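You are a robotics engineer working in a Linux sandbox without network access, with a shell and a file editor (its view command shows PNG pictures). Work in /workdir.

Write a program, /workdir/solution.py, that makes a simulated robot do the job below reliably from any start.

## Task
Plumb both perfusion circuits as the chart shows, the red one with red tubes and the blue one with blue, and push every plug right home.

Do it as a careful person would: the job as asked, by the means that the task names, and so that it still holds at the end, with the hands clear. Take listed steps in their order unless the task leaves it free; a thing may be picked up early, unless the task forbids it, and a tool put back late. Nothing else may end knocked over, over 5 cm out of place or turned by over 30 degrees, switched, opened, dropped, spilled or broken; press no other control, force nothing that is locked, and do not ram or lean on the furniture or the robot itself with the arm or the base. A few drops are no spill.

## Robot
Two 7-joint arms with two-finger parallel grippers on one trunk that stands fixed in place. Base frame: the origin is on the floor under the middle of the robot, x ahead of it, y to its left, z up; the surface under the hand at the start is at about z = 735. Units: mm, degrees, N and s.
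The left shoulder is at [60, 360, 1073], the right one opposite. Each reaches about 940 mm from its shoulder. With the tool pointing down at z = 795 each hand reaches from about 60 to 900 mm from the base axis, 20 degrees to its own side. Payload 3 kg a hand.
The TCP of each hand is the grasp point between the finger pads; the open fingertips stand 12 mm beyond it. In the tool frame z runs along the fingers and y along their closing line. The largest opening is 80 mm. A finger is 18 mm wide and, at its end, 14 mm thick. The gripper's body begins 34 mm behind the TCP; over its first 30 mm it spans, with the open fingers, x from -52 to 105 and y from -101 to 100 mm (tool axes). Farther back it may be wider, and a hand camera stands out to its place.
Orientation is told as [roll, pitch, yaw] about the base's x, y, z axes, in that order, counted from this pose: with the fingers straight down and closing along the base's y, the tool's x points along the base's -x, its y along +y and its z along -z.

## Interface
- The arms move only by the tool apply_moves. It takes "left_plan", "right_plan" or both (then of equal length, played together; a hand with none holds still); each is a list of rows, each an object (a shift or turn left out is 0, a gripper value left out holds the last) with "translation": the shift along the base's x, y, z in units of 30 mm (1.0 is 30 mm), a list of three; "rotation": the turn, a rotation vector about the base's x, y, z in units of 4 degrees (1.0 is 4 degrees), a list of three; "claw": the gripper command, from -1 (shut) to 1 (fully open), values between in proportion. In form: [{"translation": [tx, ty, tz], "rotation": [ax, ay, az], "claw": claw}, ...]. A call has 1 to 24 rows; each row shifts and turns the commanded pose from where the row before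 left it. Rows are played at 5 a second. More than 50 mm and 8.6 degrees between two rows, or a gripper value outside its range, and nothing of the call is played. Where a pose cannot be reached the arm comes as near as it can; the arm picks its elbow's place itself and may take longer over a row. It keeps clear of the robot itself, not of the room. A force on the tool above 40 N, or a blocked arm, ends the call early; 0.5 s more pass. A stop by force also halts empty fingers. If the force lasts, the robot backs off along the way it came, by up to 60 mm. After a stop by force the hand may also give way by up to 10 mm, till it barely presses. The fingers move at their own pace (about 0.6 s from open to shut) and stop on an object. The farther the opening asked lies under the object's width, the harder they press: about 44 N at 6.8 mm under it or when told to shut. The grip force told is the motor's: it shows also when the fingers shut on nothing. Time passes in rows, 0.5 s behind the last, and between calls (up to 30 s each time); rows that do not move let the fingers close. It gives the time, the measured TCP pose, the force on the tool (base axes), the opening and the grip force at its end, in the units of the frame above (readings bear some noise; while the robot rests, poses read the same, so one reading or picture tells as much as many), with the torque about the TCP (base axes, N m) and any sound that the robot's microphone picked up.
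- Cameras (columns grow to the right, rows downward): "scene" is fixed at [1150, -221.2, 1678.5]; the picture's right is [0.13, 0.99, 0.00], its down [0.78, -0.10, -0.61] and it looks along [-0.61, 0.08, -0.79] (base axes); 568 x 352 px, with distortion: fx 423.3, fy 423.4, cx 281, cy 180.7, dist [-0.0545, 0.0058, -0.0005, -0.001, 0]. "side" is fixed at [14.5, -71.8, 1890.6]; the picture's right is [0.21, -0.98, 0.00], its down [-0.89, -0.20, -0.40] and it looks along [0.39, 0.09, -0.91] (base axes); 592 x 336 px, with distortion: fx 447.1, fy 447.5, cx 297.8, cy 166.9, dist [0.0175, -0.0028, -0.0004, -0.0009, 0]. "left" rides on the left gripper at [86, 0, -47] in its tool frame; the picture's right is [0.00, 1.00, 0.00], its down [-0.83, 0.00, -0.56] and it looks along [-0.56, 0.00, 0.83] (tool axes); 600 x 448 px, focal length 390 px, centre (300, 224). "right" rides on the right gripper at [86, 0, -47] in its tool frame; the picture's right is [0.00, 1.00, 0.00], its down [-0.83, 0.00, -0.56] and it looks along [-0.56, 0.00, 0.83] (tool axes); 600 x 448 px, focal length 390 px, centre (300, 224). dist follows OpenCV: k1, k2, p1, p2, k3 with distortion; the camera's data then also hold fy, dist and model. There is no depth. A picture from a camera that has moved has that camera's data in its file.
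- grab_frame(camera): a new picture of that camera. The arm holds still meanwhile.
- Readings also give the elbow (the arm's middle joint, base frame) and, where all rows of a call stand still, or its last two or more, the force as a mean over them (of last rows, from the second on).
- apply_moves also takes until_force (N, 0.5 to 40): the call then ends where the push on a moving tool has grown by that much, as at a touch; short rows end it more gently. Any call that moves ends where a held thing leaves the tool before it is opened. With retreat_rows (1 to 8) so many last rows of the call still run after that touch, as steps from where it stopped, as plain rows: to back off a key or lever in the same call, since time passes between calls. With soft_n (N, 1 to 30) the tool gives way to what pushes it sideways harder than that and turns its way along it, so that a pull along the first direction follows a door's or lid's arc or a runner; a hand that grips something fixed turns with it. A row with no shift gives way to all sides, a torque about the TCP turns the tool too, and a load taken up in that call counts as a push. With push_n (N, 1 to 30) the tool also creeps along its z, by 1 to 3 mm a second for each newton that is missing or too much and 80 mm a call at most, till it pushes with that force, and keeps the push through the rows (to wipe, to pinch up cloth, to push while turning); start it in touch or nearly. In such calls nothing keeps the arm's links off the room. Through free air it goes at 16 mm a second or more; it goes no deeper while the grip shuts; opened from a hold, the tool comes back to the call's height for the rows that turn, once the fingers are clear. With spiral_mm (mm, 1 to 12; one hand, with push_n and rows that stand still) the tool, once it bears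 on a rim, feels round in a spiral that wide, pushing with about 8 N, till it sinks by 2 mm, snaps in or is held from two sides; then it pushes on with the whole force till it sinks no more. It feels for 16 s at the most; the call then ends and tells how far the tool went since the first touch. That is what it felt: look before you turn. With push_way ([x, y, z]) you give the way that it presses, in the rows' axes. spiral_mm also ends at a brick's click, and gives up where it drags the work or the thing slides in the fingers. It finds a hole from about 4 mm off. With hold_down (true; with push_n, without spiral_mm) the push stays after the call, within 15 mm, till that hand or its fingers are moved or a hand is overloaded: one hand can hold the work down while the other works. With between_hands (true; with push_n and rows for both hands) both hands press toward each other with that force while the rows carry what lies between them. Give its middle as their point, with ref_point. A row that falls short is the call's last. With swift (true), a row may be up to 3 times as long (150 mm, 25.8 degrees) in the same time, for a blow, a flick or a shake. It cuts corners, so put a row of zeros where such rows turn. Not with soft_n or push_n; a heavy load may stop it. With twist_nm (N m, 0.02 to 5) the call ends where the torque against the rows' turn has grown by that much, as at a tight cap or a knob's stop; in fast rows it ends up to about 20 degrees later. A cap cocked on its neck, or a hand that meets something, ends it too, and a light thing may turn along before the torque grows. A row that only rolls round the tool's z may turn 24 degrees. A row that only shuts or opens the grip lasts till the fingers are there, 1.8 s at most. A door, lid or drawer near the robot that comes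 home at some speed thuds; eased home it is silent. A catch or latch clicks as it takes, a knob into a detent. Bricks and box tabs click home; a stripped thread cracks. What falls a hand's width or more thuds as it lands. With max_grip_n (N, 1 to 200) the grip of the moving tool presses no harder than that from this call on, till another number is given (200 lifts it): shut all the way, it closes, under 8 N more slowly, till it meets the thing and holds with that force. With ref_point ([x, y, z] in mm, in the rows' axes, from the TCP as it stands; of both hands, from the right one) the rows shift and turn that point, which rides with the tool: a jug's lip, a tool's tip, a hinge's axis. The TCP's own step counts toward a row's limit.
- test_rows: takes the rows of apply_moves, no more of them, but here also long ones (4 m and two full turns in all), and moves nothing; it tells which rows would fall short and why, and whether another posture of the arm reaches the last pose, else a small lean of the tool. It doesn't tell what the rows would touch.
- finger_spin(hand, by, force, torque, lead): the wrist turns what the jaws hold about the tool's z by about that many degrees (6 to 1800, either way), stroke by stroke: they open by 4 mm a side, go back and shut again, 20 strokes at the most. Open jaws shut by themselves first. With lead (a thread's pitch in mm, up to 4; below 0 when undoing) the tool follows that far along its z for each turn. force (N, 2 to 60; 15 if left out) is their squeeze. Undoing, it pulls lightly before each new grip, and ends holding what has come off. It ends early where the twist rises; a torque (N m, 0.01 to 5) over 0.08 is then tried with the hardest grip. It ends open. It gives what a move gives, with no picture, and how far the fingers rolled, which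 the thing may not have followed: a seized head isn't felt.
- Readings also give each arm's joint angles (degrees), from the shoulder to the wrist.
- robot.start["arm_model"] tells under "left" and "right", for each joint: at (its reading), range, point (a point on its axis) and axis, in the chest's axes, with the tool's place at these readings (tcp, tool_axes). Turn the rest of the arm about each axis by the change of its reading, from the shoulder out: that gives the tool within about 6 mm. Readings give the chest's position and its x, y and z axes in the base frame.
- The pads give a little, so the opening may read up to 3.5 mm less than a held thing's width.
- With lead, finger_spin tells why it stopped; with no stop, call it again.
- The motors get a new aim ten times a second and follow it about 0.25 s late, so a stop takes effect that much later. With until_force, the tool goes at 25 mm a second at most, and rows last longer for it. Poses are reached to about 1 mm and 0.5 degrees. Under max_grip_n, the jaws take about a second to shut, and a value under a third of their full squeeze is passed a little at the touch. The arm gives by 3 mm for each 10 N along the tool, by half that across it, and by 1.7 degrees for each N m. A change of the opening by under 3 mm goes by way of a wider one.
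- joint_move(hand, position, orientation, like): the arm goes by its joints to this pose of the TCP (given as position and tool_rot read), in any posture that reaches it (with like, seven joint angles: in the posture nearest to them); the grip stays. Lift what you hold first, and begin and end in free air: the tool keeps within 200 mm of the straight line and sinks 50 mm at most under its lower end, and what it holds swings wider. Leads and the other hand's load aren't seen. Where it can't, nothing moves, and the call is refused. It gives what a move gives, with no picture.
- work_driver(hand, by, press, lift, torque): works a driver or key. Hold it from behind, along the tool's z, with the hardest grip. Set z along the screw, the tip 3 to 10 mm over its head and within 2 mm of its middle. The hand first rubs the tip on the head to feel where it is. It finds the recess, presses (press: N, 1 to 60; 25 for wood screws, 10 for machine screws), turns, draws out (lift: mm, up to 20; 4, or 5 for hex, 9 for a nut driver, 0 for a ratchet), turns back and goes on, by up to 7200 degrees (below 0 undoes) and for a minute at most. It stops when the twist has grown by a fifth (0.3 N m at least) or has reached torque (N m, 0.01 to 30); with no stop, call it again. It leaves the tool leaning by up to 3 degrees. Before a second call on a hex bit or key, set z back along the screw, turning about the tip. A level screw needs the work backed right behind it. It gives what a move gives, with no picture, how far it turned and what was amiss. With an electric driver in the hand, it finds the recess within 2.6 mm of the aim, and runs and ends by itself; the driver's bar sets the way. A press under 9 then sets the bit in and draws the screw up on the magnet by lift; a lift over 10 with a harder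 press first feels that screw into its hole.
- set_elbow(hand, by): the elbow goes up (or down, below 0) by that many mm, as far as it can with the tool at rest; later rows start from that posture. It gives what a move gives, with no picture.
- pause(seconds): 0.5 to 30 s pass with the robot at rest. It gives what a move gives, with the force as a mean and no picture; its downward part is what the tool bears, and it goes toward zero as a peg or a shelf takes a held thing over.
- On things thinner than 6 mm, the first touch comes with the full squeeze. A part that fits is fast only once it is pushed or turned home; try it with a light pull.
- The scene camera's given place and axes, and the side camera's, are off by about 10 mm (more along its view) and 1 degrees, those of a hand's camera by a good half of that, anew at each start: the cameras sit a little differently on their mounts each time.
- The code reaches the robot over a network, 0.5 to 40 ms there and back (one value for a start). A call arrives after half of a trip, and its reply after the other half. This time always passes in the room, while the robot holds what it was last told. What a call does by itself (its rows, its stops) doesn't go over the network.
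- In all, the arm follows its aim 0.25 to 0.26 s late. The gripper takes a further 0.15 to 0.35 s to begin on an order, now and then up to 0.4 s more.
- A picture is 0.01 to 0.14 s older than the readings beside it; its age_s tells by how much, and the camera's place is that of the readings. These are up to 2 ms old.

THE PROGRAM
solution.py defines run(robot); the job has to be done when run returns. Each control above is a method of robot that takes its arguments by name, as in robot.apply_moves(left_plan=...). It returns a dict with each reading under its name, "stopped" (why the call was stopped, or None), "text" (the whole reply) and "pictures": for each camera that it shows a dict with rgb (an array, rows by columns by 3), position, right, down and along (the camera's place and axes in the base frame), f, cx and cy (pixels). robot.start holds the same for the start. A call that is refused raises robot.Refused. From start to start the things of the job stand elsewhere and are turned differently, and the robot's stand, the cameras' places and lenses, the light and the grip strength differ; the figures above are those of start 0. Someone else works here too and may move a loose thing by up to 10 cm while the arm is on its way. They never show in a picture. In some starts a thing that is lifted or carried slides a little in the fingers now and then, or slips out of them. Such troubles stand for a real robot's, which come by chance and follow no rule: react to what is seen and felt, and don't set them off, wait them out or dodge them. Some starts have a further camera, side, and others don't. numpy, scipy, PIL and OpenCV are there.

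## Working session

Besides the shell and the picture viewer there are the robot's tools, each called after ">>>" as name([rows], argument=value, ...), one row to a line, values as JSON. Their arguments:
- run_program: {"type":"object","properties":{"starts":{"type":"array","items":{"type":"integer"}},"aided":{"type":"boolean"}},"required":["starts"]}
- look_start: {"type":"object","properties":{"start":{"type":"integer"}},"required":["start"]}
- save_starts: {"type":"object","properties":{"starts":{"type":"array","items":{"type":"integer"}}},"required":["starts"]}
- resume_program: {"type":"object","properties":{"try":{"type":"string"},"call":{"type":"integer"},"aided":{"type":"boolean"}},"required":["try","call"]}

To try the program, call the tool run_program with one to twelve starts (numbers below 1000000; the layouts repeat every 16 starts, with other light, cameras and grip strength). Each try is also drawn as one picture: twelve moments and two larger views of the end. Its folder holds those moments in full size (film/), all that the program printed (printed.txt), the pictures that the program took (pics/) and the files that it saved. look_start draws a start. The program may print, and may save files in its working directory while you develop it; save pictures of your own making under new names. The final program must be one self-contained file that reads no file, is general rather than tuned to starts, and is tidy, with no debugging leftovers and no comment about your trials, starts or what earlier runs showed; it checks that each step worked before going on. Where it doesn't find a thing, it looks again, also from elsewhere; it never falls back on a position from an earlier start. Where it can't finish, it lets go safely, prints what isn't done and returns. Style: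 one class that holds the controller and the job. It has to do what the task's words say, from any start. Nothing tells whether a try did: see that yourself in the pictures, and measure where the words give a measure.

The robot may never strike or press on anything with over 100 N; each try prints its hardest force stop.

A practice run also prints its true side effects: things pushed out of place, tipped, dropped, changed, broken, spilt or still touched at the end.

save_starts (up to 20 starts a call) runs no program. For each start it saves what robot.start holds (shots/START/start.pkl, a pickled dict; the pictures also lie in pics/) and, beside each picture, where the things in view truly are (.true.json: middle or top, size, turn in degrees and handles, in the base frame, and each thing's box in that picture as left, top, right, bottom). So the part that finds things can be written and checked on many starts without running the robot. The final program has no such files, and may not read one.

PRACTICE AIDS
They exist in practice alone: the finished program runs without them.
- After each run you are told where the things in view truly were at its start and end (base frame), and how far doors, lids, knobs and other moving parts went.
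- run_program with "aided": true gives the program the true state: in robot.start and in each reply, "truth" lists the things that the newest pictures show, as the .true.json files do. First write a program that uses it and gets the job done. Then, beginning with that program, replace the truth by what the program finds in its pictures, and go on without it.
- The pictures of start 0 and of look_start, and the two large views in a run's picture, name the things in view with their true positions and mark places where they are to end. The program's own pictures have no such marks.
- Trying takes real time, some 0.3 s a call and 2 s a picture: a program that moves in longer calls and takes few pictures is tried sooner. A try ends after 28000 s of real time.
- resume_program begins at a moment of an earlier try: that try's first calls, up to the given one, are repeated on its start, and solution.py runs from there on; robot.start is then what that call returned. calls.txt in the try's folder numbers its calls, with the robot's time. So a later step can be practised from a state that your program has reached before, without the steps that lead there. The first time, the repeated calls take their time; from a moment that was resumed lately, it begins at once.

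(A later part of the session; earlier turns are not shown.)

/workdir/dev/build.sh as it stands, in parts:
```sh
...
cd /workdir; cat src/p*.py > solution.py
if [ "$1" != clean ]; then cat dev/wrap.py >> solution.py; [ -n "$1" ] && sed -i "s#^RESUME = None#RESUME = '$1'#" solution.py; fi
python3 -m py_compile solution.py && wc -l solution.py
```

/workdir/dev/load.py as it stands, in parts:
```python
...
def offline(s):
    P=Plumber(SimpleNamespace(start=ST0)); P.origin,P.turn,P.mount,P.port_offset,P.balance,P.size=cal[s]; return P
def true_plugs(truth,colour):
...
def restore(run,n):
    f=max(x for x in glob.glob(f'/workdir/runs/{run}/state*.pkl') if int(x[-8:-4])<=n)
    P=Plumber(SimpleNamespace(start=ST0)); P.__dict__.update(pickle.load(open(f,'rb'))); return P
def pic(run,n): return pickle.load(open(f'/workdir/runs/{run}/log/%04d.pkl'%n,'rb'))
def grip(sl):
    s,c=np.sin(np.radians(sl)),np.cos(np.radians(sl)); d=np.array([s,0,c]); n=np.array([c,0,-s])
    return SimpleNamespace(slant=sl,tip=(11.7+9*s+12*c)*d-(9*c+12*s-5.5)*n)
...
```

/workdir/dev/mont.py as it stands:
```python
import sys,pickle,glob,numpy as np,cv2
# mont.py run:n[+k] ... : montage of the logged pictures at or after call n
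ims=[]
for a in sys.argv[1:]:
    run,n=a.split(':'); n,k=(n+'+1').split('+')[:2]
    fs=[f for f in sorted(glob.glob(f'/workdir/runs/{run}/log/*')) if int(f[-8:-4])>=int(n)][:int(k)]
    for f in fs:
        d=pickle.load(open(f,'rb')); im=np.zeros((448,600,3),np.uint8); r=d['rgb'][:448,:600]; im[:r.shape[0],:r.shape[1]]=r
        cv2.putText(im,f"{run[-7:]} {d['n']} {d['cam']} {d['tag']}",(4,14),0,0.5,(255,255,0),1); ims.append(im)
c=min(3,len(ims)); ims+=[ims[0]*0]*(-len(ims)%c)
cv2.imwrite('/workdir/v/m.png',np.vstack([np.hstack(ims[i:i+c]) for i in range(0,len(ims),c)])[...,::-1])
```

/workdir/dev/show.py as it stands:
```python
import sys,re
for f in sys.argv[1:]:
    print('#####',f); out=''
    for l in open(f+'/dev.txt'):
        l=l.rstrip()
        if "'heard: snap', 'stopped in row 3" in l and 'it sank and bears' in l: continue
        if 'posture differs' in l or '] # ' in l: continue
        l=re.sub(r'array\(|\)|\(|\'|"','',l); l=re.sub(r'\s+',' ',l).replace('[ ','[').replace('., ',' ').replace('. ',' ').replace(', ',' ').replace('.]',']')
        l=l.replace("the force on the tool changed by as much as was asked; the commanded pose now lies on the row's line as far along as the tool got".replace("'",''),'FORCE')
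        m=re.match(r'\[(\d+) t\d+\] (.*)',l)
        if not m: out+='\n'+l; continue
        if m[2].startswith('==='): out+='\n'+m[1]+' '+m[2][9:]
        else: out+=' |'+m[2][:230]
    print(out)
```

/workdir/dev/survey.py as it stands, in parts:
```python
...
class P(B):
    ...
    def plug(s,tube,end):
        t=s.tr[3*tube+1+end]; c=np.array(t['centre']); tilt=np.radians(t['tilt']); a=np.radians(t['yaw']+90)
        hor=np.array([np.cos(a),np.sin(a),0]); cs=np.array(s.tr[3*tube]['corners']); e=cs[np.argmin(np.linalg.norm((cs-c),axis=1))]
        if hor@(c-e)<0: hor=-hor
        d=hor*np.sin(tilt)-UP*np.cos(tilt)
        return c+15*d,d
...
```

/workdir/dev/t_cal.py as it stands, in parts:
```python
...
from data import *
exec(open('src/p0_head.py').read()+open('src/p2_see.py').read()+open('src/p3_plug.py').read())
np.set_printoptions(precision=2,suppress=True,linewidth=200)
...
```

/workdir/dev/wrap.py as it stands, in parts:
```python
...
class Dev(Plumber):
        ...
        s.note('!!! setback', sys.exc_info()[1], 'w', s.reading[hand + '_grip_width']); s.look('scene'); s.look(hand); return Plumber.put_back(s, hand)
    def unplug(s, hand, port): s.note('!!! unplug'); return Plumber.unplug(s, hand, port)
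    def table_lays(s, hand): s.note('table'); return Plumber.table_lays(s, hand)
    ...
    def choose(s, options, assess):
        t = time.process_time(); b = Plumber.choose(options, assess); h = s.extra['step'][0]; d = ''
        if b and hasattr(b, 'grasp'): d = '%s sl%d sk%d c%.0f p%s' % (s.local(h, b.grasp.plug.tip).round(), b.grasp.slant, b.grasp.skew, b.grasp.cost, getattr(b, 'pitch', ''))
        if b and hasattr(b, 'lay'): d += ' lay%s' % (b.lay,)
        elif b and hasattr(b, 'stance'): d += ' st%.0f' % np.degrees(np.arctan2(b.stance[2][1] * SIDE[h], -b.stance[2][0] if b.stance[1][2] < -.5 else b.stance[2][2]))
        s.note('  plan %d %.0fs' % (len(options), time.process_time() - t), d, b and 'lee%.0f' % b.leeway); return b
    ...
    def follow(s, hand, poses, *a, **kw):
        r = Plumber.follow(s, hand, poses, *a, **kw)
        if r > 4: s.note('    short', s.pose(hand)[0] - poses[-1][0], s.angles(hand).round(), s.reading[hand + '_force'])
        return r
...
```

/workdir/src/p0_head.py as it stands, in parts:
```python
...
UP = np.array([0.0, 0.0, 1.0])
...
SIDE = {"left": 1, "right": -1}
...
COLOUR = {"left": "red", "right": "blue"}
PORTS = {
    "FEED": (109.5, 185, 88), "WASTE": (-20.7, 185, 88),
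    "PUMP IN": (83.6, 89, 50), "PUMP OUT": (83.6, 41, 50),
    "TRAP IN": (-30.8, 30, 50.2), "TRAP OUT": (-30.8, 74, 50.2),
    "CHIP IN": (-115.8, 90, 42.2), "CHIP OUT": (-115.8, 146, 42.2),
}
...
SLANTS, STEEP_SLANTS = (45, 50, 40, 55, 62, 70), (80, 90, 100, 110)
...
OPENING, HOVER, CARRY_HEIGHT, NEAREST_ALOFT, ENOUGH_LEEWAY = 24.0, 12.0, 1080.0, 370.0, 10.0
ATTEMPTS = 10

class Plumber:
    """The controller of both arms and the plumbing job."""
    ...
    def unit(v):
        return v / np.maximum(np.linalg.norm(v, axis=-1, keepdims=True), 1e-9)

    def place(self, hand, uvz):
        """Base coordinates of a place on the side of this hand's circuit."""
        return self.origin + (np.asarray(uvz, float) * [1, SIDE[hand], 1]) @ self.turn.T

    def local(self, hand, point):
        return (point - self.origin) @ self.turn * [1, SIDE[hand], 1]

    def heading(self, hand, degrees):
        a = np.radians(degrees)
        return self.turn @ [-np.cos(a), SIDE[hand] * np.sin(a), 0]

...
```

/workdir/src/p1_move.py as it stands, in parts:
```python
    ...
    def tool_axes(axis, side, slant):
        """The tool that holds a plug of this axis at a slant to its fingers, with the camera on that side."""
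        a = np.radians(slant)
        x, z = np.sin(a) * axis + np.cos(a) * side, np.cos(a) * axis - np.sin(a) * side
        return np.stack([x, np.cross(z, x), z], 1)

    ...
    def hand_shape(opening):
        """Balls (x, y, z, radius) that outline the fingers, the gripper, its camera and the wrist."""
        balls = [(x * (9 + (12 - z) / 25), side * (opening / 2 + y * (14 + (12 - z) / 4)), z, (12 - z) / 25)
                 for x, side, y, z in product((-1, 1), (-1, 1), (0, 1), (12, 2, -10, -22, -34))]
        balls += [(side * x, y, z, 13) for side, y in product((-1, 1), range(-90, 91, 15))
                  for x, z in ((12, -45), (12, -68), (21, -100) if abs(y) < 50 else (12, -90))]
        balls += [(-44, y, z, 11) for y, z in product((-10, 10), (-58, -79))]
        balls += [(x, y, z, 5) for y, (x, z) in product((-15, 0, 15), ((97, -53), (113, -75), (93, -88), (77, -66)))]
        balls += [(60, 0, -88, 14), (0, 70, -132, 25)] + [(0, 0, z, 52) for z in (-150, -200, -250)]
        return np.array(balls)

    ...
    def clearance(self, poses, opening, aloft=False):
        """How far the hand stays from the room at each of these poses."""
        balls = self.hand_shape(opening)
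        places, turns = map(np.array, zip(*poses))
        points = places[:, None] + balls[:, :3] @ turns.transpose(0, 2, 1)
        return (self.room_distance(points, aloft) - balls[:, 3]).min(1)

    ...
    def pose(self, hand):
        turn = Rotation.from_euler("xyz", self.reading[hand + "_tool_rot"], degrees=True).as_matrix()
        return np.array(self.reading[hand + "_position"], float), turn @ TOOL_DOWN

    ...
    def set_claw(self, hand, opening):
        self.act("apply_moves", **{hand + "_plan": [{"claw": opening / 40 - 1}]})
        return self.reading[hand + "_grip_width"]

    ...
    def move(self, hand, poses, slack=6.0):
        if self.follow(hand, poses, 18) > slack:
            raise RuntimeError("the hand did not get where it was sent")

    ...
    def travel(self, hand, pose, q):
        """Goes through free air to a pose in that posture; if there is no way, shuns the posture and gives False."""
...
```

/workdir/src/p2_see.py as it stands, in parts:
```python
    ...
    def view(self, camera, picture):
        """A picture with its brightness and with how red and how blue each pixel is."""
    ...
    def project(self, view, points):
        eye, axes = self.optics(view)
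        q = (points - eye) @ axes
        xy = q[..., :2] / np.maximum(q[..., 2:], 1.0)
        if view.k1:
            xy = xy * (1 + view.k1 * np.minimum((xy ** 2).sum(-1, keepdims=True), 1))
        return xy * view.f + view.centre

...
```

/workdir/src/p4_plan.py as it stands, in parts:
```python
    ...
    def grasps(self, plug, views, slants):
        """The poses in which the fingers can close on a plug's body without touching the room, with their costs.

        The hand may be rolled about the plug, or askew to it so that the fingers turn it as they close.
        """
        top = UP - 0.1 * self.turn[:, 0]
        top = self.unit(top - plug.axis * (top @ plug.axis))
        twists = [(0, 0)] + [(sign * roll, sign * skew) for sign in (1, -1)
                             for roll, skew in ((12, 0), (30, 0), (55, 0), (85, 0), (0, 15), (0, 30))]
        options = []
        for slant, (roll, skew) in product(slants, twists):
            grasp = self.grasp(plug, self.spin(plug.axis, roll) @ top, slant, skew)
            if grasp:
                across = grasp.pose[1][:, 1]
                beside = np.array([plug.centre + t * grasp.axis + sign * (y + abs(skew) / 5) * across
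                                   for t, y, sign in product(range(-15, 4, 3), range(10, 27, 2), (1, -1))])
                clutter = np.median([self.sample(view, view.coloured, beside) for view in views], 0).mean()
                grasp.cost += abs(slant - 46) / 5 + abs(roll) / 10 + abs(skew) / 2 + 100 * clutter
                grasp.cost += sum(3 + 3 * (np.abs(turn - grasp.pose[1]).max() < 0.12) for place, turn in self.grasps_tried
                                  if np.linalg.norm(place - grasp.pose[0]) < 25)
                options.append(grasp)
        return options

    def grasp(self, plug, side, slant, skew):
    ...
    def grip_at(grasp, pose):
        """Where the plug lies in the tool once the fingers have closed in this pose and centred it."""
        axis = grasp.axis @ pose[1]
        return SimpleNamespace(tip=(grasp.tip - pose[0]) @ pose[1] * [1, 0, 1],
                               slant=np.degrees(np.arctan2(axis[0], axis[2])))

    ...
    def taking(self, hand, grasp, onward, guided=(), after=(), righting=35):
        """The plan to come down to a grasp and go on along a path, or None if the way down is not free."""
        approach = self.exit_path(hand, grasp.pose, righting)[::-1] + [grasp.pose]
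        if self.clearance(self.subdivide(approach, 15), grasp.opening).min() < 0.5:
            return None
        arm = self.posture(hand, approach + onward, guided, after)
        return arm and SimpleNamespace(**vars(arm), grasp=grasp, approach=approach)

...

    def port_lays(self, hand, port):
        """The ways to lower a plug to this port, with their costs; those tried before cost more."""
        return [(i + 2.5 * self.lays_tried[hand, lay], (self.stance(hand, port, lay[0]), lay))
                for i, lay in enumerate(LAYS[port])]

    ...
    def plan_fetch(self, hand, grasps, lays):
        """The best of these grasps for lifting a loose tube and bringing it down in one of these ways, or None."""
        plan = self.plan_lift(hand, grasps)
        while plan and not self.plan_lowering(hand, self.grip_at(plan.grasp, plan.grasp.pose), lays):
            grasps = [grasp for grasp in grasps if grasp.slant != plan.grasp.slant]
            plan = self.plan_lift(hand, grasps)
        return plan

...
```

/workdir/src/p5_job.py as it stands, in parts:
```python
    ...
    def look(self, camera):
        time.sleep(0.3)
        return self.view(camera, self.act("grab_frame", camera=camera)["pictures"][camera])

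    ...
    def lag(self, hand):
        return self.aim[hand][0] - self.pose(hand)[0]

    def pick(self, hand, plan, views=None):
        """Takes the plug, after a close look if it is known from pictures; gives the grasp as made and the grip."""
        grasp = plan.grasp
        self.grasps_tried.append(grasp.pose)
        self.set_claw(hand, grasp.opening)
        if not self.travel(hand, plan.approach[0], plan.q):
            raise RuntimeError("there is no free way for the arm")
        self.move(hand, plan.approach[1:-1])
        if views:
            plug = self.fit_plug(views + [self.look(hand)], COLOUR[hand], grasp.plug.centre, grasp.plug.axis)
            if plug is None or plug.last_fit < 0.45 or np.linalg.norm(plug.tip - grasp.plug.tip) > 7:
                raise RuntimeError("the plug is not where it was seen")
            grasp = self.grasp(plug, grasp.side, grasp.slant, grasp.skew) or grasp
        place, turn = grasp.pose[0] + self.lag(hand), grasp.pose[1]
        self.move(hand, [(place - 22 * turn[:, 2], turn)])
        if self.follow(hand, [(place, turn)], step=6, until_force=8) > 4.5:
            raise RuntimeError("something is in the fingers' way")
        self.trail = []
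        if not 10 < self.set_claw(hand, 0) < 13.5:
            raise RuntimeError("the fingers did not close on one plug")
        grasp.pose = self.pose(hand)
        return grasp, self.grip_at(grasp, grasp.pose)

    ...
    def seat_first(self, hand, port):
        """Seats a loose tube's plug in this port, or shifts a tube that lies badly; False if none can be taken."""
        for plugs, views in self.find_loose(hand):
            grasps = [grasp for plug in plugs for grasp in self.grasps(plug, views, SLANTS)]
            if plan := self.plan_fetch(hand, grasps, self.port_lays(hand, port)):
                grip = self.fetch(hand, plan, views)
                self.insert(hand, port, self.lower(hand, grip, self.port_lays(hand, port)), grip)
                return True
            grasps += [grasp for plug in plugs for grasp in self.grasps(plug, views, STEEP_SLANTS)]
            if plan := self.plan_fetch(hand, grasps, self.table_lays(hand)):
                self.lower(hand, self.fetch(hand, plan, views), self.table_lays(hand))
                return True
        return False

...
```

View /workdir/runs/019_start44/film.png

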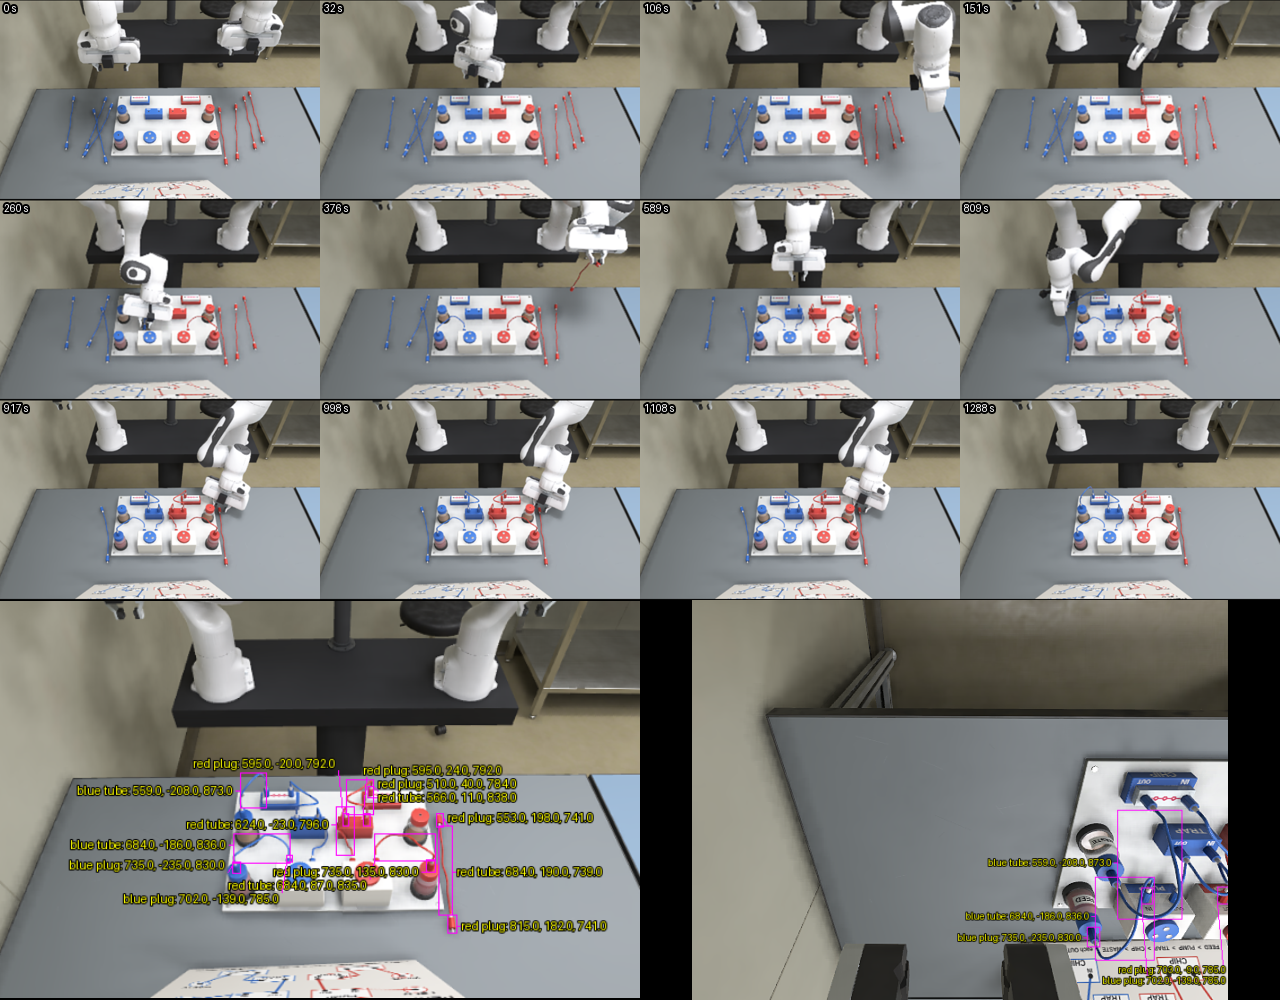

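```bash
cd /workdir; python3 dev/show.py runs/019_start54 runs/019_start59 runs/019_start55 | sed -E 's/ cpu [0-9]+//; s/\|plan [0-9]+ [0-9]+s lay[^|]*\|picked/|picked/; s/ w 1[0-9.]+//g' | cut -c1-420; python3 dev/mont.py 019_start44:438+6
```

```text
##### runs/019_start54
 |cal True 8 [476.3 -150.2 735.1] 1.0025217339217964
27 l PUMP IN #1 |plugs 3 8 |plan 531 0s [-191 275 6] sl45 sk0 c0 p45 lee25 |picked 0.95 true 0.8 0.4 |plan 3 0s lay15 0 -35 1 lee27 |in 7.6 -0.1 0.9
60 l FEED #1 |plugs 3 1 |tube [-192 82 13] 1.00/0.90 |plan 200 0s [-192 82 13] sl45 sk0 c0 p st100 lee19 |picked 0.98 true 0.3 -0.4 |in 7.9 -0.9 0.2
92 r PUMP IN #1 |plugs 3 8 |plan 492 1s [-177 423 6] sl45 sk0 c0 p45 lee27 |picked 0.91 |plan 3 0s lay15 0 -35 1 lee13 |in 6.0 -0.5 -0.1
124 r FEED #1 |plugs 3 1 |tube [-191 89 13] 1.00/0.89 |plan 200 0s [-191 89 13] sl45 sk0 c0 p st100 lee10 |picked 0.99 |in 6.8 -0.1 2.0
159 l PUMP OUT #1 |plugs 3 6 |plan 438 0s [-169 315 6] sl45 sk0 c0 p45 lee25 |picked 0.95 true 0.2 0.6 |plan 3 0s lay0 4 -35 1 lee21 |in 7.7 -0.3 0.7
192 r PUMP OUT #1 |plugs 3 6 |plan 306 1s [164 415 6] sl45 sk0 c0 p45 lee18 |picked 0.97 |plan 3 0s lay0 4 -35 1 lee12 |in 8.0 0.1 -0.1
225 l TRAP IN #1 |plugs 3 1 |tube [-191 32 2] 1.00/0.89 |plan 156 0s [-191 32 2] sl45 sk0 c0 p st-0 lee20 |picked 0.98 true 0.3 0.7 |in 8.2 -0.2 0.1
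259 r TRAP IN #1 |plugs 3 1 |tube [-191 29 3] 1.00/0.91 |plan 156 0s [-191 29 3] sl45 sk0 c0 p st0 lee11 |picked 0.97 |in 7.4 0.3 0.1
294 l CHIP IN #1 |plugs 3 4 |plan 270 0s [-67 397 7] sl45 sk0 c0 p25 lee23 |picked 0.97 true 0.6 0.5 |plan 5 0s lay-60 95 45 1 lee16 |in 7.7 -0.6 0.3
326 l TRAP OUT #1 |plugs 3 1 |tube [-66 281 1] 0.94/0.90 |plan 245 0s [-66 281 1] sl45 sk0 c0 p st-0 lee19 |picked 0.99 true 0.1 -0.7 |in 8.2 -0.1 0.0
359 r CHIP IN #1 |plugs 3 4 |plan 120 1s [-163 258 7] sl70 sk0 c5 p45 lee14 |plan 5 0s None |plan 90 1s [187 355 6] sl55 sk0 c2 p25 lee12 |picked 0.98 |plan 5 0s lay-45 95 45 1 lee4 |in 8.8 0.1 0.2
394 r TRAP OUT #1 |plugs 3 3 |tube [-59 260 1] 1.00/0.84 |plan 245 2s [-59 260 1] sl40 sk0 c1 p st0 lee7 |picked 0.88 |in 6.1 -1.0 0.2
430 l CHIP OUT #1 |plugs 3 2 |plan 180 1s [164 384 7] sl55 sk0 c3 p25 lee11 |picked 0.97 true -0.5 -0.8 |plan 7 0s lay-33 95 45 1 lee18 |REFUSED joint_move it found no way there; nothing moved [-42 -62 107 135 30 51 95] [-38 -67 110 136 28 45 93] |REFUSED joint_move it found no way there; nothing moved [-40 -63 111 136 21 43 98] [-35 -73 112 136 25 39 92] |REFUSED joint_move it found no way there; nothing moved [-40 
468 l WASTE #1 |plugs 3 1 |tube [-29 330 1] 1.00/0.90 |plan 184 0s [-29 330 1] sl45 sk0 c0 p st85 lee21 |picked 0.97 true 0.4 -0.5 |in 8.6 -0.2 0.4
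503 r CHIP OUT #1 |plugs 3 2 |plan 42 0s [-163 257 6] sl62 sk0 c3 p45 lee19 |plan 7 0s None |plan 27 0s [-163 257 6] sl70 sk0 c5 p45 lee19 |plan 7 0s None |plan 9 0s [-163 257 6] sl55 sk30 c17 p45 lee21 |picked 0.79 true 5.3 0.1 |plan 7 1s None |plan 7 1s lay-38 118 0 0 lee2 |apply_moves [stopped in row 3 right hand: FORCE] |in 3.1 1.5 0.0
537 r WASTE #1 |plugs 3 1 |tube [-64 350 1] 1.00/0.90 |plan 164 0s [-64 350 1] sl45 sk0 c0 p st85 lee13 |picked 0.97 true -0.7 0.5 |in 8.7 -1.2 1.2 |inspected left 8 {} |inspected right 8 {} |END 16 cpu 213
##### runs/019_start59
 |cal True 8 [474.8 -150.3 735.7] 0.9956639266535029
27 l PUMP IN #1 |plugs 3 8 |plan 516 0s [-195 281 6] sl45 sk0 c0 p45 lee24 |picked 0.83 true 0.3 -1.1 |plan 3 0s lay15 0 -35 1 lee27 |in 9.8 -0.2 -0.4
60 l FEED #1 |plugs 3 1 |tube [-191 81 13] 1.00/0.88 |plan 200 0s [-191 81 13] sl45 sk0 c0 p st100 lee18 |picked 0.99 true 0.3 -0.8 |in 8.0 1.3 -0.1
92 r PUMP IN #1 |plugs 3 8 |plan 399 1s [-104 318 6] sl55 sk0 c2 p45 lee25 |picked 0.98 |plan 3 0s lay15 0 -35 1 lee21 |in 10.7 -0.3 -0.4
124 r FEED #1 |plugs 3 1 |tube [-195 89 24] 1.00/0.93 |plan 204 0s [-195 89 24] sl45 sk0 c0 p st100 lee15 |picked 0.98 |in 8.8 0.9 -2.0
158 l PUMP OUT #1 |plugs 3 6 |plan 411 0s [-117 351 6] sl50 sk0 c1 p45 lee28 |picked 0.95 true -0.3 -0.0 |plan 3 0s lay0 4 -35 1 lee29 |in 10.2 0.5 -0.5
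191 r PUMP OUT #1 |plugs 3 6 |plan 291 0s [157 412 6] sl45 sk0 c0 p45 lee10 |picked 0.99 |plan 3 0s lay0 4 -35 1 lee10 |in 8.0 -0.2 -0.5
226 l TRAP IN #1 |plugs 3 2 |tube [-188 32 2] 1.00/0.87 |plan 152 0s [-188 32 2] sl45 sk0 c0 p st0 lee21 |picked 0.97 true -0.2 -0.2 |in 8.9 -1.1 0.4
260 r TRAP IN #1 |plugs 3 1 |tube [-188 9 3] 1.00/0.92 |plan 144 0s [-188 9 3] sl45 sk0 c0 p st-0 lee12 |picked 0.95 |in 9.4 -1.2 -0.0
295 l CHIP IN #1 |plugs 3 4 |plan 240 0s [-111 315 6] sl62 sk0 c3 p45 lee28 |plan 5 0s None |plan 195 1s [-111 315 6] sl70 sk0 c5 p45 lee24 |plan 5 0s None |plan 150 1s [-150 511 6] sl45 sk0 c1 p45 lee26 |picked 0.93 true 0.3 0.8 |plan 5 0s lay-60 95 45 1 lee17 |in 8.5 -0.4 -0.1
327 l TRAP OUT #1 |plugs 3 2 |tube [-45 276 1] 0.94/0.88 |plan 225 0s [-45 276 1] sl45 sk0 c0 p st0 lee21 |picked 0.98 true 0.8 0.1 |in 7.1 -0.4 0.6
360 r CHIP IN #1 |plugs 3 4 |plan 111 1s [-125 267 6] sl70 sk0 c5 p45 lee19 |plan 5 0s None |plan 87 1s [-40 343 6] sl55 sk0 c2 p25 lee20 |picked 0.99 |plan 5 0s None |plan 5 0s lay-45 95 45 1 lee3 |in 9.6 -0.6 -0.0
394 r TRAP OUT #1 |plugs 3 2 |tube [-68 272 3] 1.00/0.86 |plan 265 1s [-68 272 3] sl40 sk0 c1 p st-0 lee9 |picked 0.92 |in 6.9 -0.1 -0.3
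431 l CHIP OUT #1 |plugs 3 3 |plan 57 0s [-111 315 6] sl62 sk0 c3 p45 lee28 |plan 7 0s None |plan 42 0s [-111 315 6] sl70 sk0 c5 p45 lee24 |plan 7 0s None |plan 27 0s [-111 315 6] sl55 sk-15 c10 p45 lee8 |picked 0.95 true 2.0 -0.1 |plan 7 0s lay-33 95 45 1 lee21 |REFUSED joint_move it found no way there; nothing moved [-41 -63 107 135 32 50 93] [-38 -69 109 136 30 45 91] |REFUSED joint_move it found no way there; not
466 l WASTE #1 |plugs 3 1 |tube [-30 327 1] 1.00/0.89 |plan 184 0s [-30 327 1] sl45 sk0 c0 p st85 lee21 |picked 0.98 true 1.6 0.1 |in 7.5 0.6 0.5
498 r CHIP OUT #1 |plugs 3 2 |plan 21 0s [-126 266 6] sl70 sk0 c5 p45 lee18 |plan 7 0s None |plan 12 0s [-126 266 6] sl62 sk15 c11 p45 lee22 |plan 7 0s None |plan 6 0s [165 267 6] sl45 sk30 c15 p45 lee7 |picked 0.97 true 6.4 -0.1 |plan 7 1s lay-38 118 0 0 lee5 |in 2.5 0.0 -0.3
531 r WASTE #1 |plugs 3 1 |tube [-82 351 1] 1.00/0.91 |plan 172 1s [-82 351 1] sl50 sk0 c1 p st85 lee8 |apply_moves [right hand out of reach approached as far as the arm can: row 4 row 4: joint 1 at its end 1 is at the shoulder; short by 6.0 mm and 0.0 degrees] |short [-0.4 1 7.4] [-165 -4 147 170 2 -2 -122] [0.1 -0.6 0.0] |!!! setback the hand did not get where it was sent w 24.2
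549 r WASTE #2 |plugs 3 1 |tube [-82 351 2] 1.00/0.91 |plan 176 1s [-82 351 2] sl45 sk0 c4 p st85 lee15 |picked 0.97 true 1.2 0.8 |in 6.7 -0.1 -1.5 |inspected left 8 {} |inspected right 8 {} |END 16 cpu 219
##### runs/019_start55
 |cal True 8 [525.6 -100.1 735.4] 0.9972640670513069
25 l PUMP IN #1 |plugs 3 7 |plan 435 0s [-166 376 6] sl45 sk0 c0 p45 lee22 |picked 0.95 true 1.4 0.2 |plan 3 0s lay15 0 -35 1 lee24 |in 7.4 -1.1 0.1
57 l FEED #1 |plugs 3 1 |tube [-191 84 12] 1.00/0.88 |plan 204 0s [-191 84 12] sl45 sk0 c0 p st100 lee24 |picked 0.98 true 0.3 0.6 |in 7.9 0.4 0.1
89 r PUMP IN #1 |plugs 3 7 |plan 420 0s [169 305 5] sl45 sk0 c0 p45 lee19 |picked 0.98 |plan 3 0s lay15 0 -35 1 lee21 |in 8.6 -0.2 0.2
122 r FEED #1 |plugs 3 2 |tube [-190 65 3] 1.00/0.86 |plan 160 0s [-190 65 3] sl45 sk0 c0 p st100 lee17 |picked 0.97 |in 8.3 0.2 -0.2
156 l PUMP OUT #1 |plugs 3 4 |plan 249 0s [-93 351 6] sl45 sk0 c0 p25 lee10 |picked 0.94 true 0.1 0.3 |plan 3 0s lay0 4 -35 1 lee26 |in 8.8 -0.3 -0.2
188 r PUMP OUT #1 |plugs 3 5 |plan 282 0s [-187 384 6] sl45 sk0 c0 p45 lee24 |picked 0.88 |plan 3 0s lay0 4 -35 1 lee16 |in 8.9 -1.7 -0.1
220 l TRAP IN #1 |plugs 3 1 |tube [-191 34 2] 1.00/0.86 |plan 152 0s [-191 34 2] sl45 sk0 c0 p st0 lee19 |picked 0.97 true 0.3 0.7 |in 8.0 -1.0 0.3
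254 r TRAP IN #1 |plugs 3 1 |tube [-191 52 3] 1.00/0.88 |plan 148 0s [-191 52 3] sl45 sk0 c0 p st-0 lee19 |picked 0.98 |in 8.1 -0.1 -0.1
290 l CHIP IN #1 |plugs 3 2 |plan 129 2s [111 404 6] sl55 sk0 c3 p25 lee9 |picked 0.96 true 0.0 0.2 |plan 5 0s lay-45 95 45 1 lee19 |in 8.3 0.4 0.2
323 l TRAP OUT #1 |plugs 3 2 |tube [-28 268 1] 0.94/0.88 |plan 165 0s [-28 268 1] sl50 sk0 c1 p st0 lee14 |picked 0.99 true 1.0 0.4 |in 7.9 0.2 0.6
358 r CHIP IN #1 |plugs 3 3 |plan 102 1s [-72 315 6] sl45 sk0 c0 p0 lee43 |picked 0.95 |plan 5 0s lay-60 95 45 1 lee17 |in 8.9 -0.6 -0.1
391 r TRAP OUT #1 |plugs 3 2 |tube [-57 281 1] 1.00/0.86 |plan 245 0s [-57 281 1] sl45 sk0 c0 p st-0 lee8 |picked 0.99 |in 7.6 -0.5 -0.2
424 l CHIP OUT #1 |plugs 3 1 |plan 39 1s [-47 294 6] sl45 sk15 c8 p0 lee37 |picked 0.96 true 2.2 0.3 |plan 7 0s lay-33 95 45 1 lee22 |in 5.7 -1.4 0.6
459 l WASTE #1 |plugs 3 1 |tube [-3 318 1] 1.00/0.89 |plan 188 0s [-3 318 1] sl45 sk0 c0 p st85 lee29 |picked 0.99 true -0.1 0.2 |in 7.7 0.5 0.2
493 r CHIP OUT #1 |plugs 3 1 |plan 24 1s [-43 284 6] sl45 sk-30 c15 p0 lee38 |picked 0.96 true 5.0 -0.6 |plan 7 1s lay-40 95 45 1 lee6 |in 3.4 -0.1 -0.3
527 r WASTE #1 |plugs 3 1 |tube [-56 339 1] 1.00/0.89 |plan 196 0s [-56 339 1] sl45 sk0 c0 p st85 lee16 |picked 0.97 true 0.5 0.6 |in 7.6 -0.4 -0.5 |inspected left 8 {} |inspected right 8 {} |END 16 cpu 166
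```

View /workdir/v/m.png

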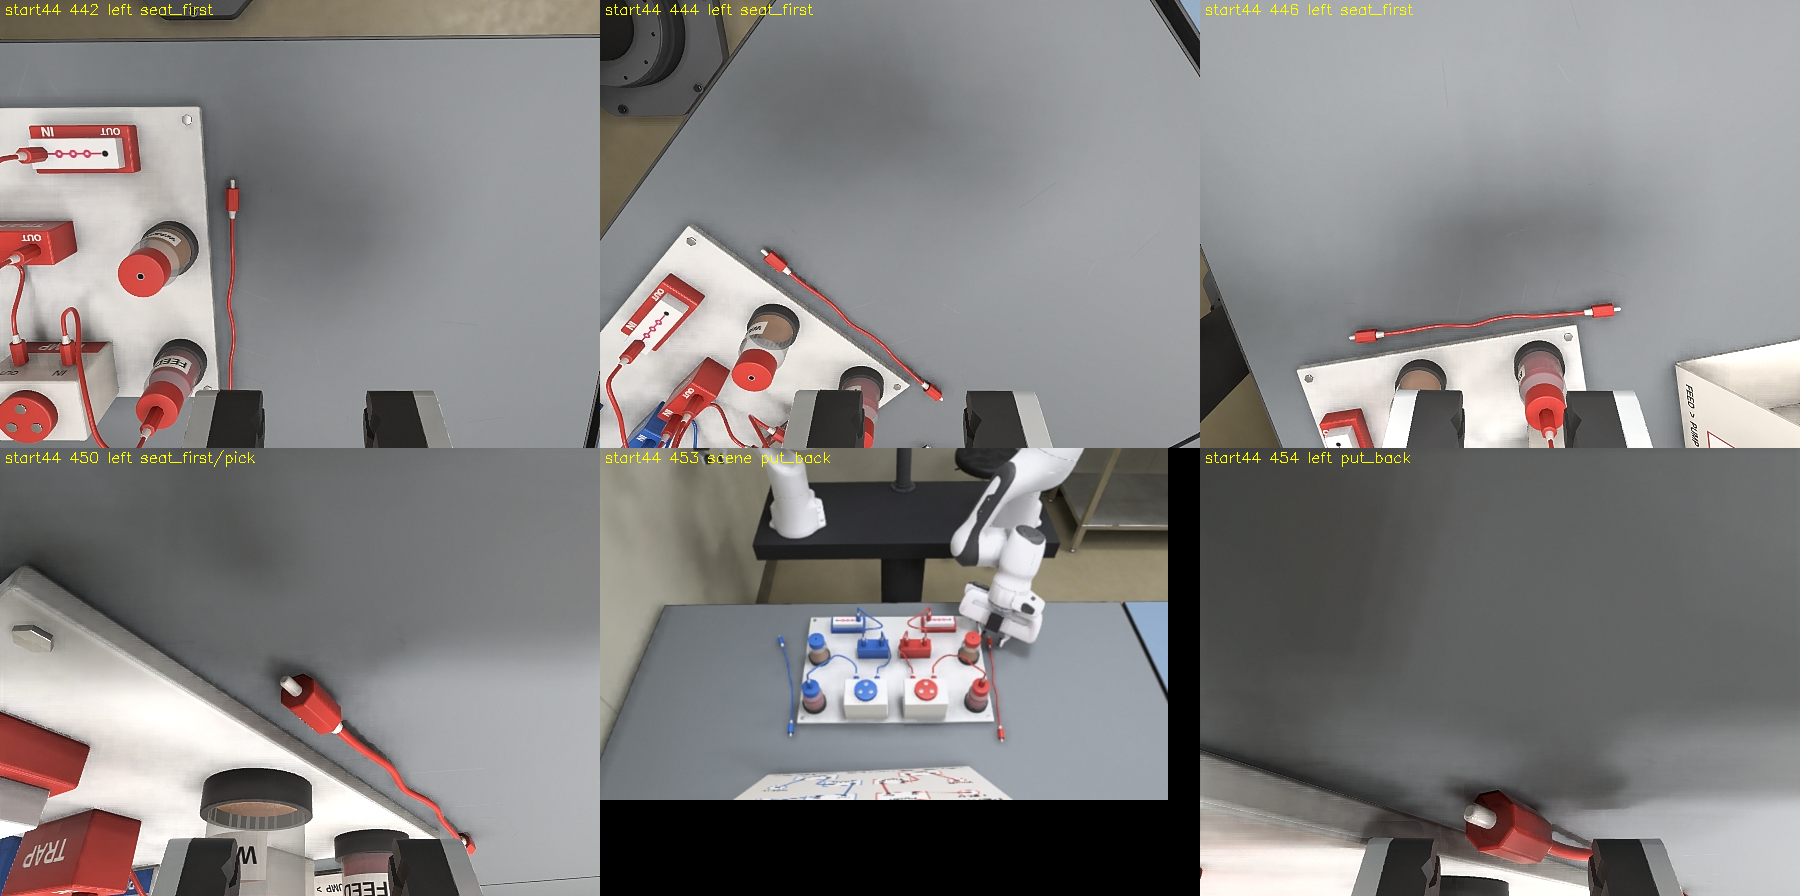

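```bash
cd /workdir; cat > dev/t_plate.py <<'E'
from load import *
P=restore('019_start44',437); ims=[]
for n in (442,450,454):
    d=pic('019_start44',n); v=P.view('left',d); im=cv2.resize(d['rgb'],None,fx=2,fy=2,interpolation=cv2.INTER_CUBIC)
    for z,c in ((8,(0,255,0)),(0,(255,255,0))):
        pts=np.array([(u,222,z) for u in range(-155,158,6)]+[(-155,w,z) for w in range(100,223,6)],float)
        for p in P.project(v,P.place('left',pts)):
            if np.abs(p).max()<2000: cv2.circle(im,tuple(np.round(p*2+.5).astype(int)),1,c,-1)
    if n==454:
        P.reading=d['state']; pl,R=P.pose('left'); b=P.hand_shape(36); pts=pl+b[:40,:3]@R.T
        print(P.local('left',pts[b[:40,2]==12]))
        for p in P.project(v,pts[b[:40,2]==12]): cv2.circle(im,tuple(np.round(p*2+.5).astype(int)),3,(255,0,255),-1)
    ims.append(im[{442:slice(100,600),450:slice(200,700),454:slice(396,896)}[n],{442:slice(0,600),450:slice(0,800),454:slice(200,1000)}[n]])
cv2.imwrite('/workdir/v/m.png',np.hstack(ims)[...,::-1])
E
cd dev; python3 t_plate.py; cat data.py | head -40; ls ../shots; ls ../shots/0 ../shots/0/pics
```

```text
[[-71.5 228.5  14.4]
 [-79.  216.7  14.2]
 [-52.1 258.9  14.9]
 [-44.6 270.7  15.2]
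 [-85.6 237.6   8. ]
 [-93.1 225.8   7.8]
 [-66.3 268.    8.6]
 [-58.8 279.8   8.8]]
import pickle,glob,numpy as np,cv2
def survey(s): return pickle.load(open(glob.glob(f'/workdir/runs/01[01]_start{s}/log.pkl')[0],'rb'))
0
1
10
11
12
13
14
15
2
3
4
5
6
7
8
9
../shots/0:
pics
start.pkl

../shots/0/pics:
000_left.json
000_left.png
000_left.true.json
000_right.json
000_right.png
000_right.true.json
000_scene.json
000_scene.png
000_scene.true.json
000_side.json
000_side.png
000_side.true.json
```

View /workdir/v/m.png

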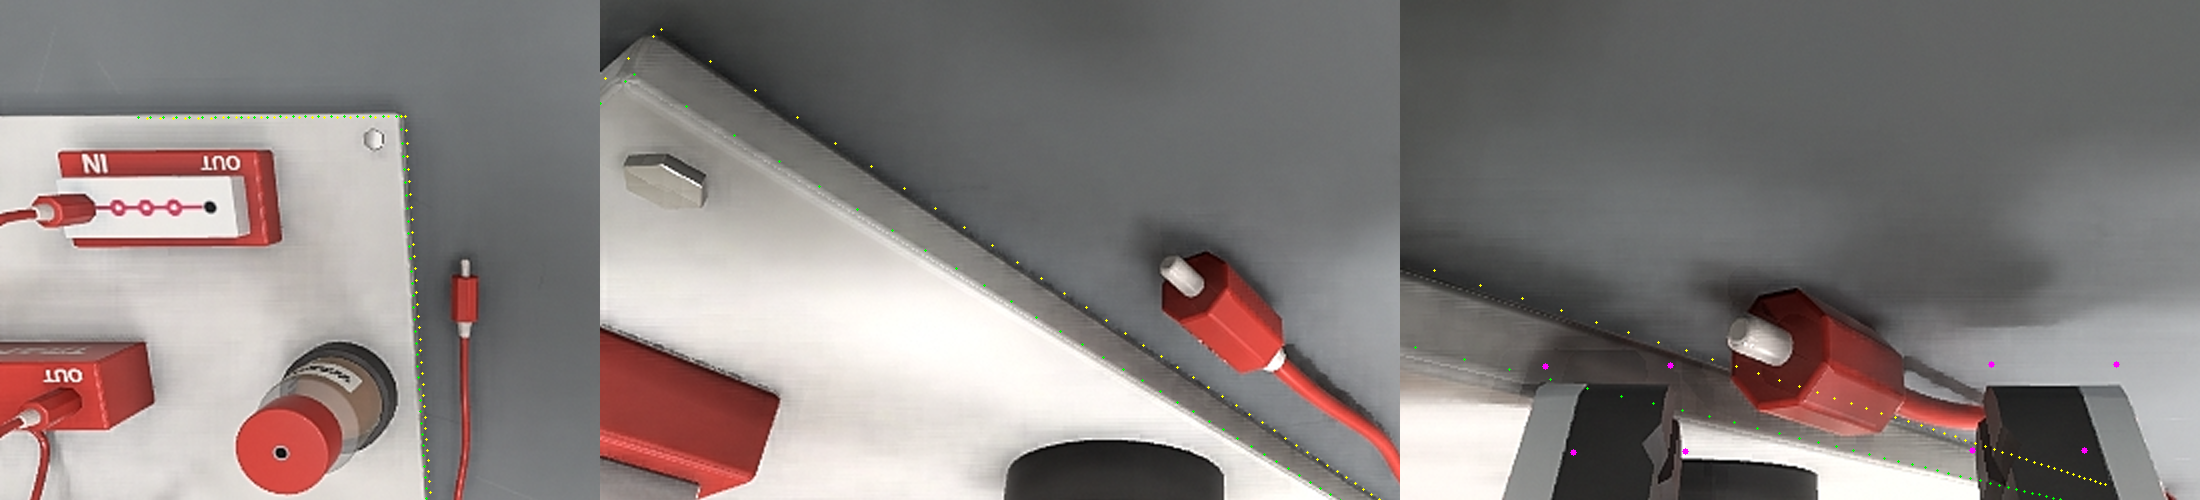

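```bash
cd /workdir/dev; cat > t_stat.py <<'E'
from load import *
import json
for s in range(16):
    P=offline(16+s); T=json.load(open(f'../shots/{s}/pics/000_scene.true.json')); T=T['things'] if isinstance(T,dict) and 'things' in T else T
    if s==0: print(type(T),len(T),T[0].keys() if isinstance(T,list) else T.keys())
    out=[]
    for h in SIDE:
        pl=[P.local(h,np.array(t['centre'])) for t in T if t['name']==COLOUR[h]+' plug']
        out.append(str(len(pl))+' '+' '.join('(%d,%d)'%(p[0],p[1]) for p in sorted(pl,key=lambda p:p[1])[:3]))
    print(s,P.origin[:2].round(),' | '.join(out))
E
python3 t_stat.py
```

```text
<class 'list'> 16 dict_keys(['name', 'centre', 'corners', 'top_z', 'box'])
0 [ 526. -100.] 8 (-58,258) (59,269) (202,273) | 2 (-207,283) (52,305)
1 [626. -51.] 8 (-74,242) (145,266) (-33,290) | 2 (-65,254) (180,343)
2 [477. -50.] 8 (157,244) (-102,269) (-32,331) | 2 (-91,267) (163,324)
3 [526.  50.] 8 (158,239) (30,245) (-90,322) | 2 (153,273) (-106,302)
4 [576. -51.] 8 (69,210) (193,216) (-188,248) | 2 (-140,253) (120,280)
5 [ 526. -101.] 8 (103,262) (-157,288) (-60,290) | 2 (-90,280) (162,347)
6 [ 475. -149.] 8 (85,266) (-176,273) (-153,314) | 2 (116,248) (-146,257)
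7 [ 525. -100.] 8 (-31,293) (91,297) (229,309) | 2 (232,248) (-27,283)
8 [577. -50.] 8 (151,278) (91,283) (-167,312) | 2 (-37,253) (218,309)
9 [ 625. -100.] 8 (-58,285) (153,293) (202,311) | 2 (216,313) (-42,341)
10 [576.  -0.] 8 (-171,261) (89,286) (-90,309) | 2 (-73,253) (184,296)
11 [ 476. -149.] 8 (159,250) (-179,280) (82,281) | 2 (-112,268) (149,268)
12 [625. -50.] 8 (188,233) (-72,248) (166,281) | 2 (-97,251) (151,328)
13 [576. -50.] 8 (148,254) (-113,269) (214,297) | 2 (112,248) (-147,280)
14 [525. -50.] 8 (84,259) (241,270) (-71,275) | 2 (109,276) (-152,282)
15 [ 526. -150.] 8 (155,228) (-126,234) (118,328) | 2 (-96,256) (165,268)
```

```bash
cd /workdir; python3 - <<'E'
import re
def sub(f,a,b):
    s=open(f).read(); assert s.count(a)==1,(f,a,s.count(a)); open(f,'w').write(s.replace(a,b))
sub('src/p1_move.py','''                 for x, side, y, z in product((-1, 1), (-1, 1), (0, 1), (12, 2, -10, -22, -34))]
''','''                 for x, side, y, z in [*product((-1, 1), (-1, 1), (0, 1), (12, 7, 2, -10, -22, -34)),
                                       *product((-0.5, 0, 0.5), (-1, 1), (0, 1), [12]),
                                       *product((-1, 1), (-1, 1), (0.33, 0.67), [12])]]
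''')
sub('src/p4_plan.py','''        axis = grasp.axis @ pose[1]
        return SimpleNamespace(tip=(grasp.tip - pose[0]) @ pose[1] * [1, 0, 1],
''','''        axis, squeezed_ahead = grasp.axis @ pose[1], 0.17 * abs(grasp.skew)
        return SimpleNamespace(tip=(grasp.tip - pose[0]) @ pose[1] * [1, 0, 1] + squeezed_ahead * axis,
''')
sub('src/p4_plan.py','''                grasp.cost += sum(3 + 3 * (np.abs(turn - grasp.pose[1]).max() < 0.12) for place, turn in self.grasps_tried
                                  if np.linalg.norm(place - grasp.pose[0]) < 25)
                options.append(grasp)
        return options
''','''                grasp.cost += self.staleness(grasp.pose)
                options.append(grasp)
        return options

    def staleness(self, pose):
        """The cost of coming to a pose at or near those which were tried since the last plug went in."""
        return sum(3 + 3 * (np.abs(turn - pose[1]).max() < 0.12) for place, turn in self.grasps_tried
                   if np.linalg.norm(place - pose[0]) < 25)
''')
sub('src/p4_plan.py','''    def port_lays(self, hand, port):''','''    def plan_sweep(self, hand, plugs):
        """The best way to push one of these plugs away from the rig's side with shut fingers, or None."""
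        def assess(plug, lean, camera_side):
            ahead, out = self.unit(plug.axis * [1, 1, 0]), self.heading(hand, 90)
            out = self.unit(out - ahead * (out @ ahead))
            turn, path = self.tool_axes(-UP, camera_side * out, camera_side * lean), []
            for shift in [*range(-26, 25, 3), 110]:
                place = plug.centre + shift * out - (4 + shift / 5) * ahead - 12 * turn[:, 2]
                poses = [(place + height * UP, turn) for height in range(-6, 13)]
                free = self.clearance(poses, 0) > 1.5
                if not free.any():
                    return None
                path.append(poses[np.argmax(free)])
            start = SimpleNamespace(pose=path[0], opening=0)
            plan = self.staleness(start.pose) < 6 and self.taking(hand, start, path[-1:])
            return plan and SimpleNamespace(**vars(plan), path=path)

        places = [self.local(hand, plug.centre) for plug in plugs]
        return self.choose([(u / 50 + (25 - lean) / 5, (plug, lean, side)) for plug, (u, v, _) in zip(plugs, places)
                            for lean, side in product((25, 10), (1, -1))
                            if 190 < v < 320 and abs(plug.axis @ self.turn[:, 0]) > 0.6], assess)

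    def port_lays(self, hand, port):''')
sub('src/p5_job.py','''    def pick(self, hand, plan, views=None):
        """Takes the plug, after a close look if it is known from pictures; gives the grasp as made and the grip."""
        grasp = plan.grasp
        self.grasps_tried.append(grasp.pose)
        self.set_claw(hand, grasp.opening)
        if not self.travel(hand, plan.approach[0], plan.q):
            raise RuntimeError("there is no free way for the arm")
        self.move(hand, plan.approach[1:-1])
''','''    def approach(self, hand, plan):
        """Comes down to the last stop before a plug."""
        self.grasps_tried.append(plan.grasp.pose)
        self.set_claw(hand, plan.grasp.opening)
        if not self.travel(hand, plan.approach[0], plan.q):
            raise RuntimeError("there is no free way for the arm")
        self.move(hand, plan.approach[1:-1])

    def sweep(self, hand, plan):
        self.approach(hand, plan)
        self.follow(hand, [(place + self.lag(hand), turn) for place, turn in plan.path], step=8, until_force=8)

    def pick(self, hand, plan, views=None):
        """Takes the plug, after a close look if it is known from pictures; gives the grasp as made and the grip."""
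        self.approach(hand, plan)
        grasp = plan.grasp
''')
sub('src/p5_job.py','''            if plan := self.plan_fetch(hand, grasps, self.port_lays(hand, port)):
                grip''','''            plan = self.plan_fetch(hand, grasps, self.port_lays(hand, port))
            if (not plan or plan.grasp.cost > POOR_GRASP) and (push := self.plan_sweep(hand, plugs)):
                self.sweep(hand, push)
                return True
            if plan:
                grip''')
sub('src/p0_head.py','ATTEMPTS = 10','POOR_GRASP, ATTEMPTS = 12, 10')
sub('dev/wrap.py',"if b and hasattr(b, 'grasp'): d =","if b and hasattr(b, 'grasp') and not hasattr(b.grasp, 'plug'): d = '!!! sweep %s' % s.local(h, b.grasp.pose[0]).round()\n        elif b and hasattr(b, 'grasp'): d =")
sub('dev/wrap.py',"    def unplug(s,","    def sweep(s, hand, plan): Plumber.sweep(s, hand, plan); s.look(hand)\n    def unplug(s,")
E
cat > dev/t_sweep.py <<'E'
from load import *
import json
for s in map(int,sys.argv[1:]):
    P=offline(16+s); T=json.load(open(f'../shots/{s}/pics/000_scene.true.json'))
    pl=true_plugs(T,'red')
    for h in SIDE:
        P.seated={(hh,p) for hh in SIDE for p in PORTS if p not in('CHIP OUT','WASTE')}
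        L=[(P.local('left',p.centre),(p.axis@P.turn)) for p in pl]
        ps=[]
        for c,a in L:
            c=P.place(h,c); a=P.turn@(a*[1,SIDE[h],1]); ps.append(SimpleNamespace(centre=c,axis=a,tip=c+19*a))
        out=[]
        for i in range(0,8,2):
            pair=ps[i:i+2]
            if min(P.local(h,p.centre)[1] for p in pair)>300: continue
            P.sample=lambda *a: np.zeros(1)
            V=[SimpleNamespace(coloured=0)]
            g=[g for p in pair for g in P.grasps(p,V,SLANTS)]
            d=P.plan_fetch(h,g,P.port_lays(h,'CHIP OUT')); t=time.time(); w=P.plan_sweep(h,pair)
            out.append(' '.join('(%d,%d)'%tuple(P.local(h,p.centre)[:2]) for p in pair)+(' c%.0f'%d.grasp.cost if d else ' --')+(' S%.0f/%d'%(w.leeway,P.local(h,w.path[0][0])[0]) if w else ' NOSWEEP'))
        print(s,h[0],' | '.join(out),flush=True)
E
cd dev; (python3 t_sweep.py 0 1 2 3 4 5 6 7 > /tmp/a.txt 2>&1 &  python3 t_sweep.py 8 9 10 11 12 13 14 15 > /tmp/b.txt 2>&1; wait); cat /tmp/a.txt /tmp/b.txt
```

```text
Traceback (most recent call last):
  File "/workdir/dev/t_sweep.py", line 5, in <module>
    pl=true_plugs(T,'red')
  File "/workdir/dev/load.py", line 11, in true_plugs
    out=[]; tubes=[t for t in truth if t['name']==colour+' tube']
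                                       ~^^^^^^^^
TypeError: string indices must be integers, not 'str'
Traceback (most recent call last):
  File "/workdir/dev/t_sweep.py", line 5, in <module>
    pl=true_plugs(T,'red')
  File "/workdir/dev/load.py", line 11, in true_plugs
    out=[]; tubes=[t for t in truth if t['name']==colour+' tube']
                                       ~^^^^^^^^
TypeError: string indices must be integers, not 'str'
```

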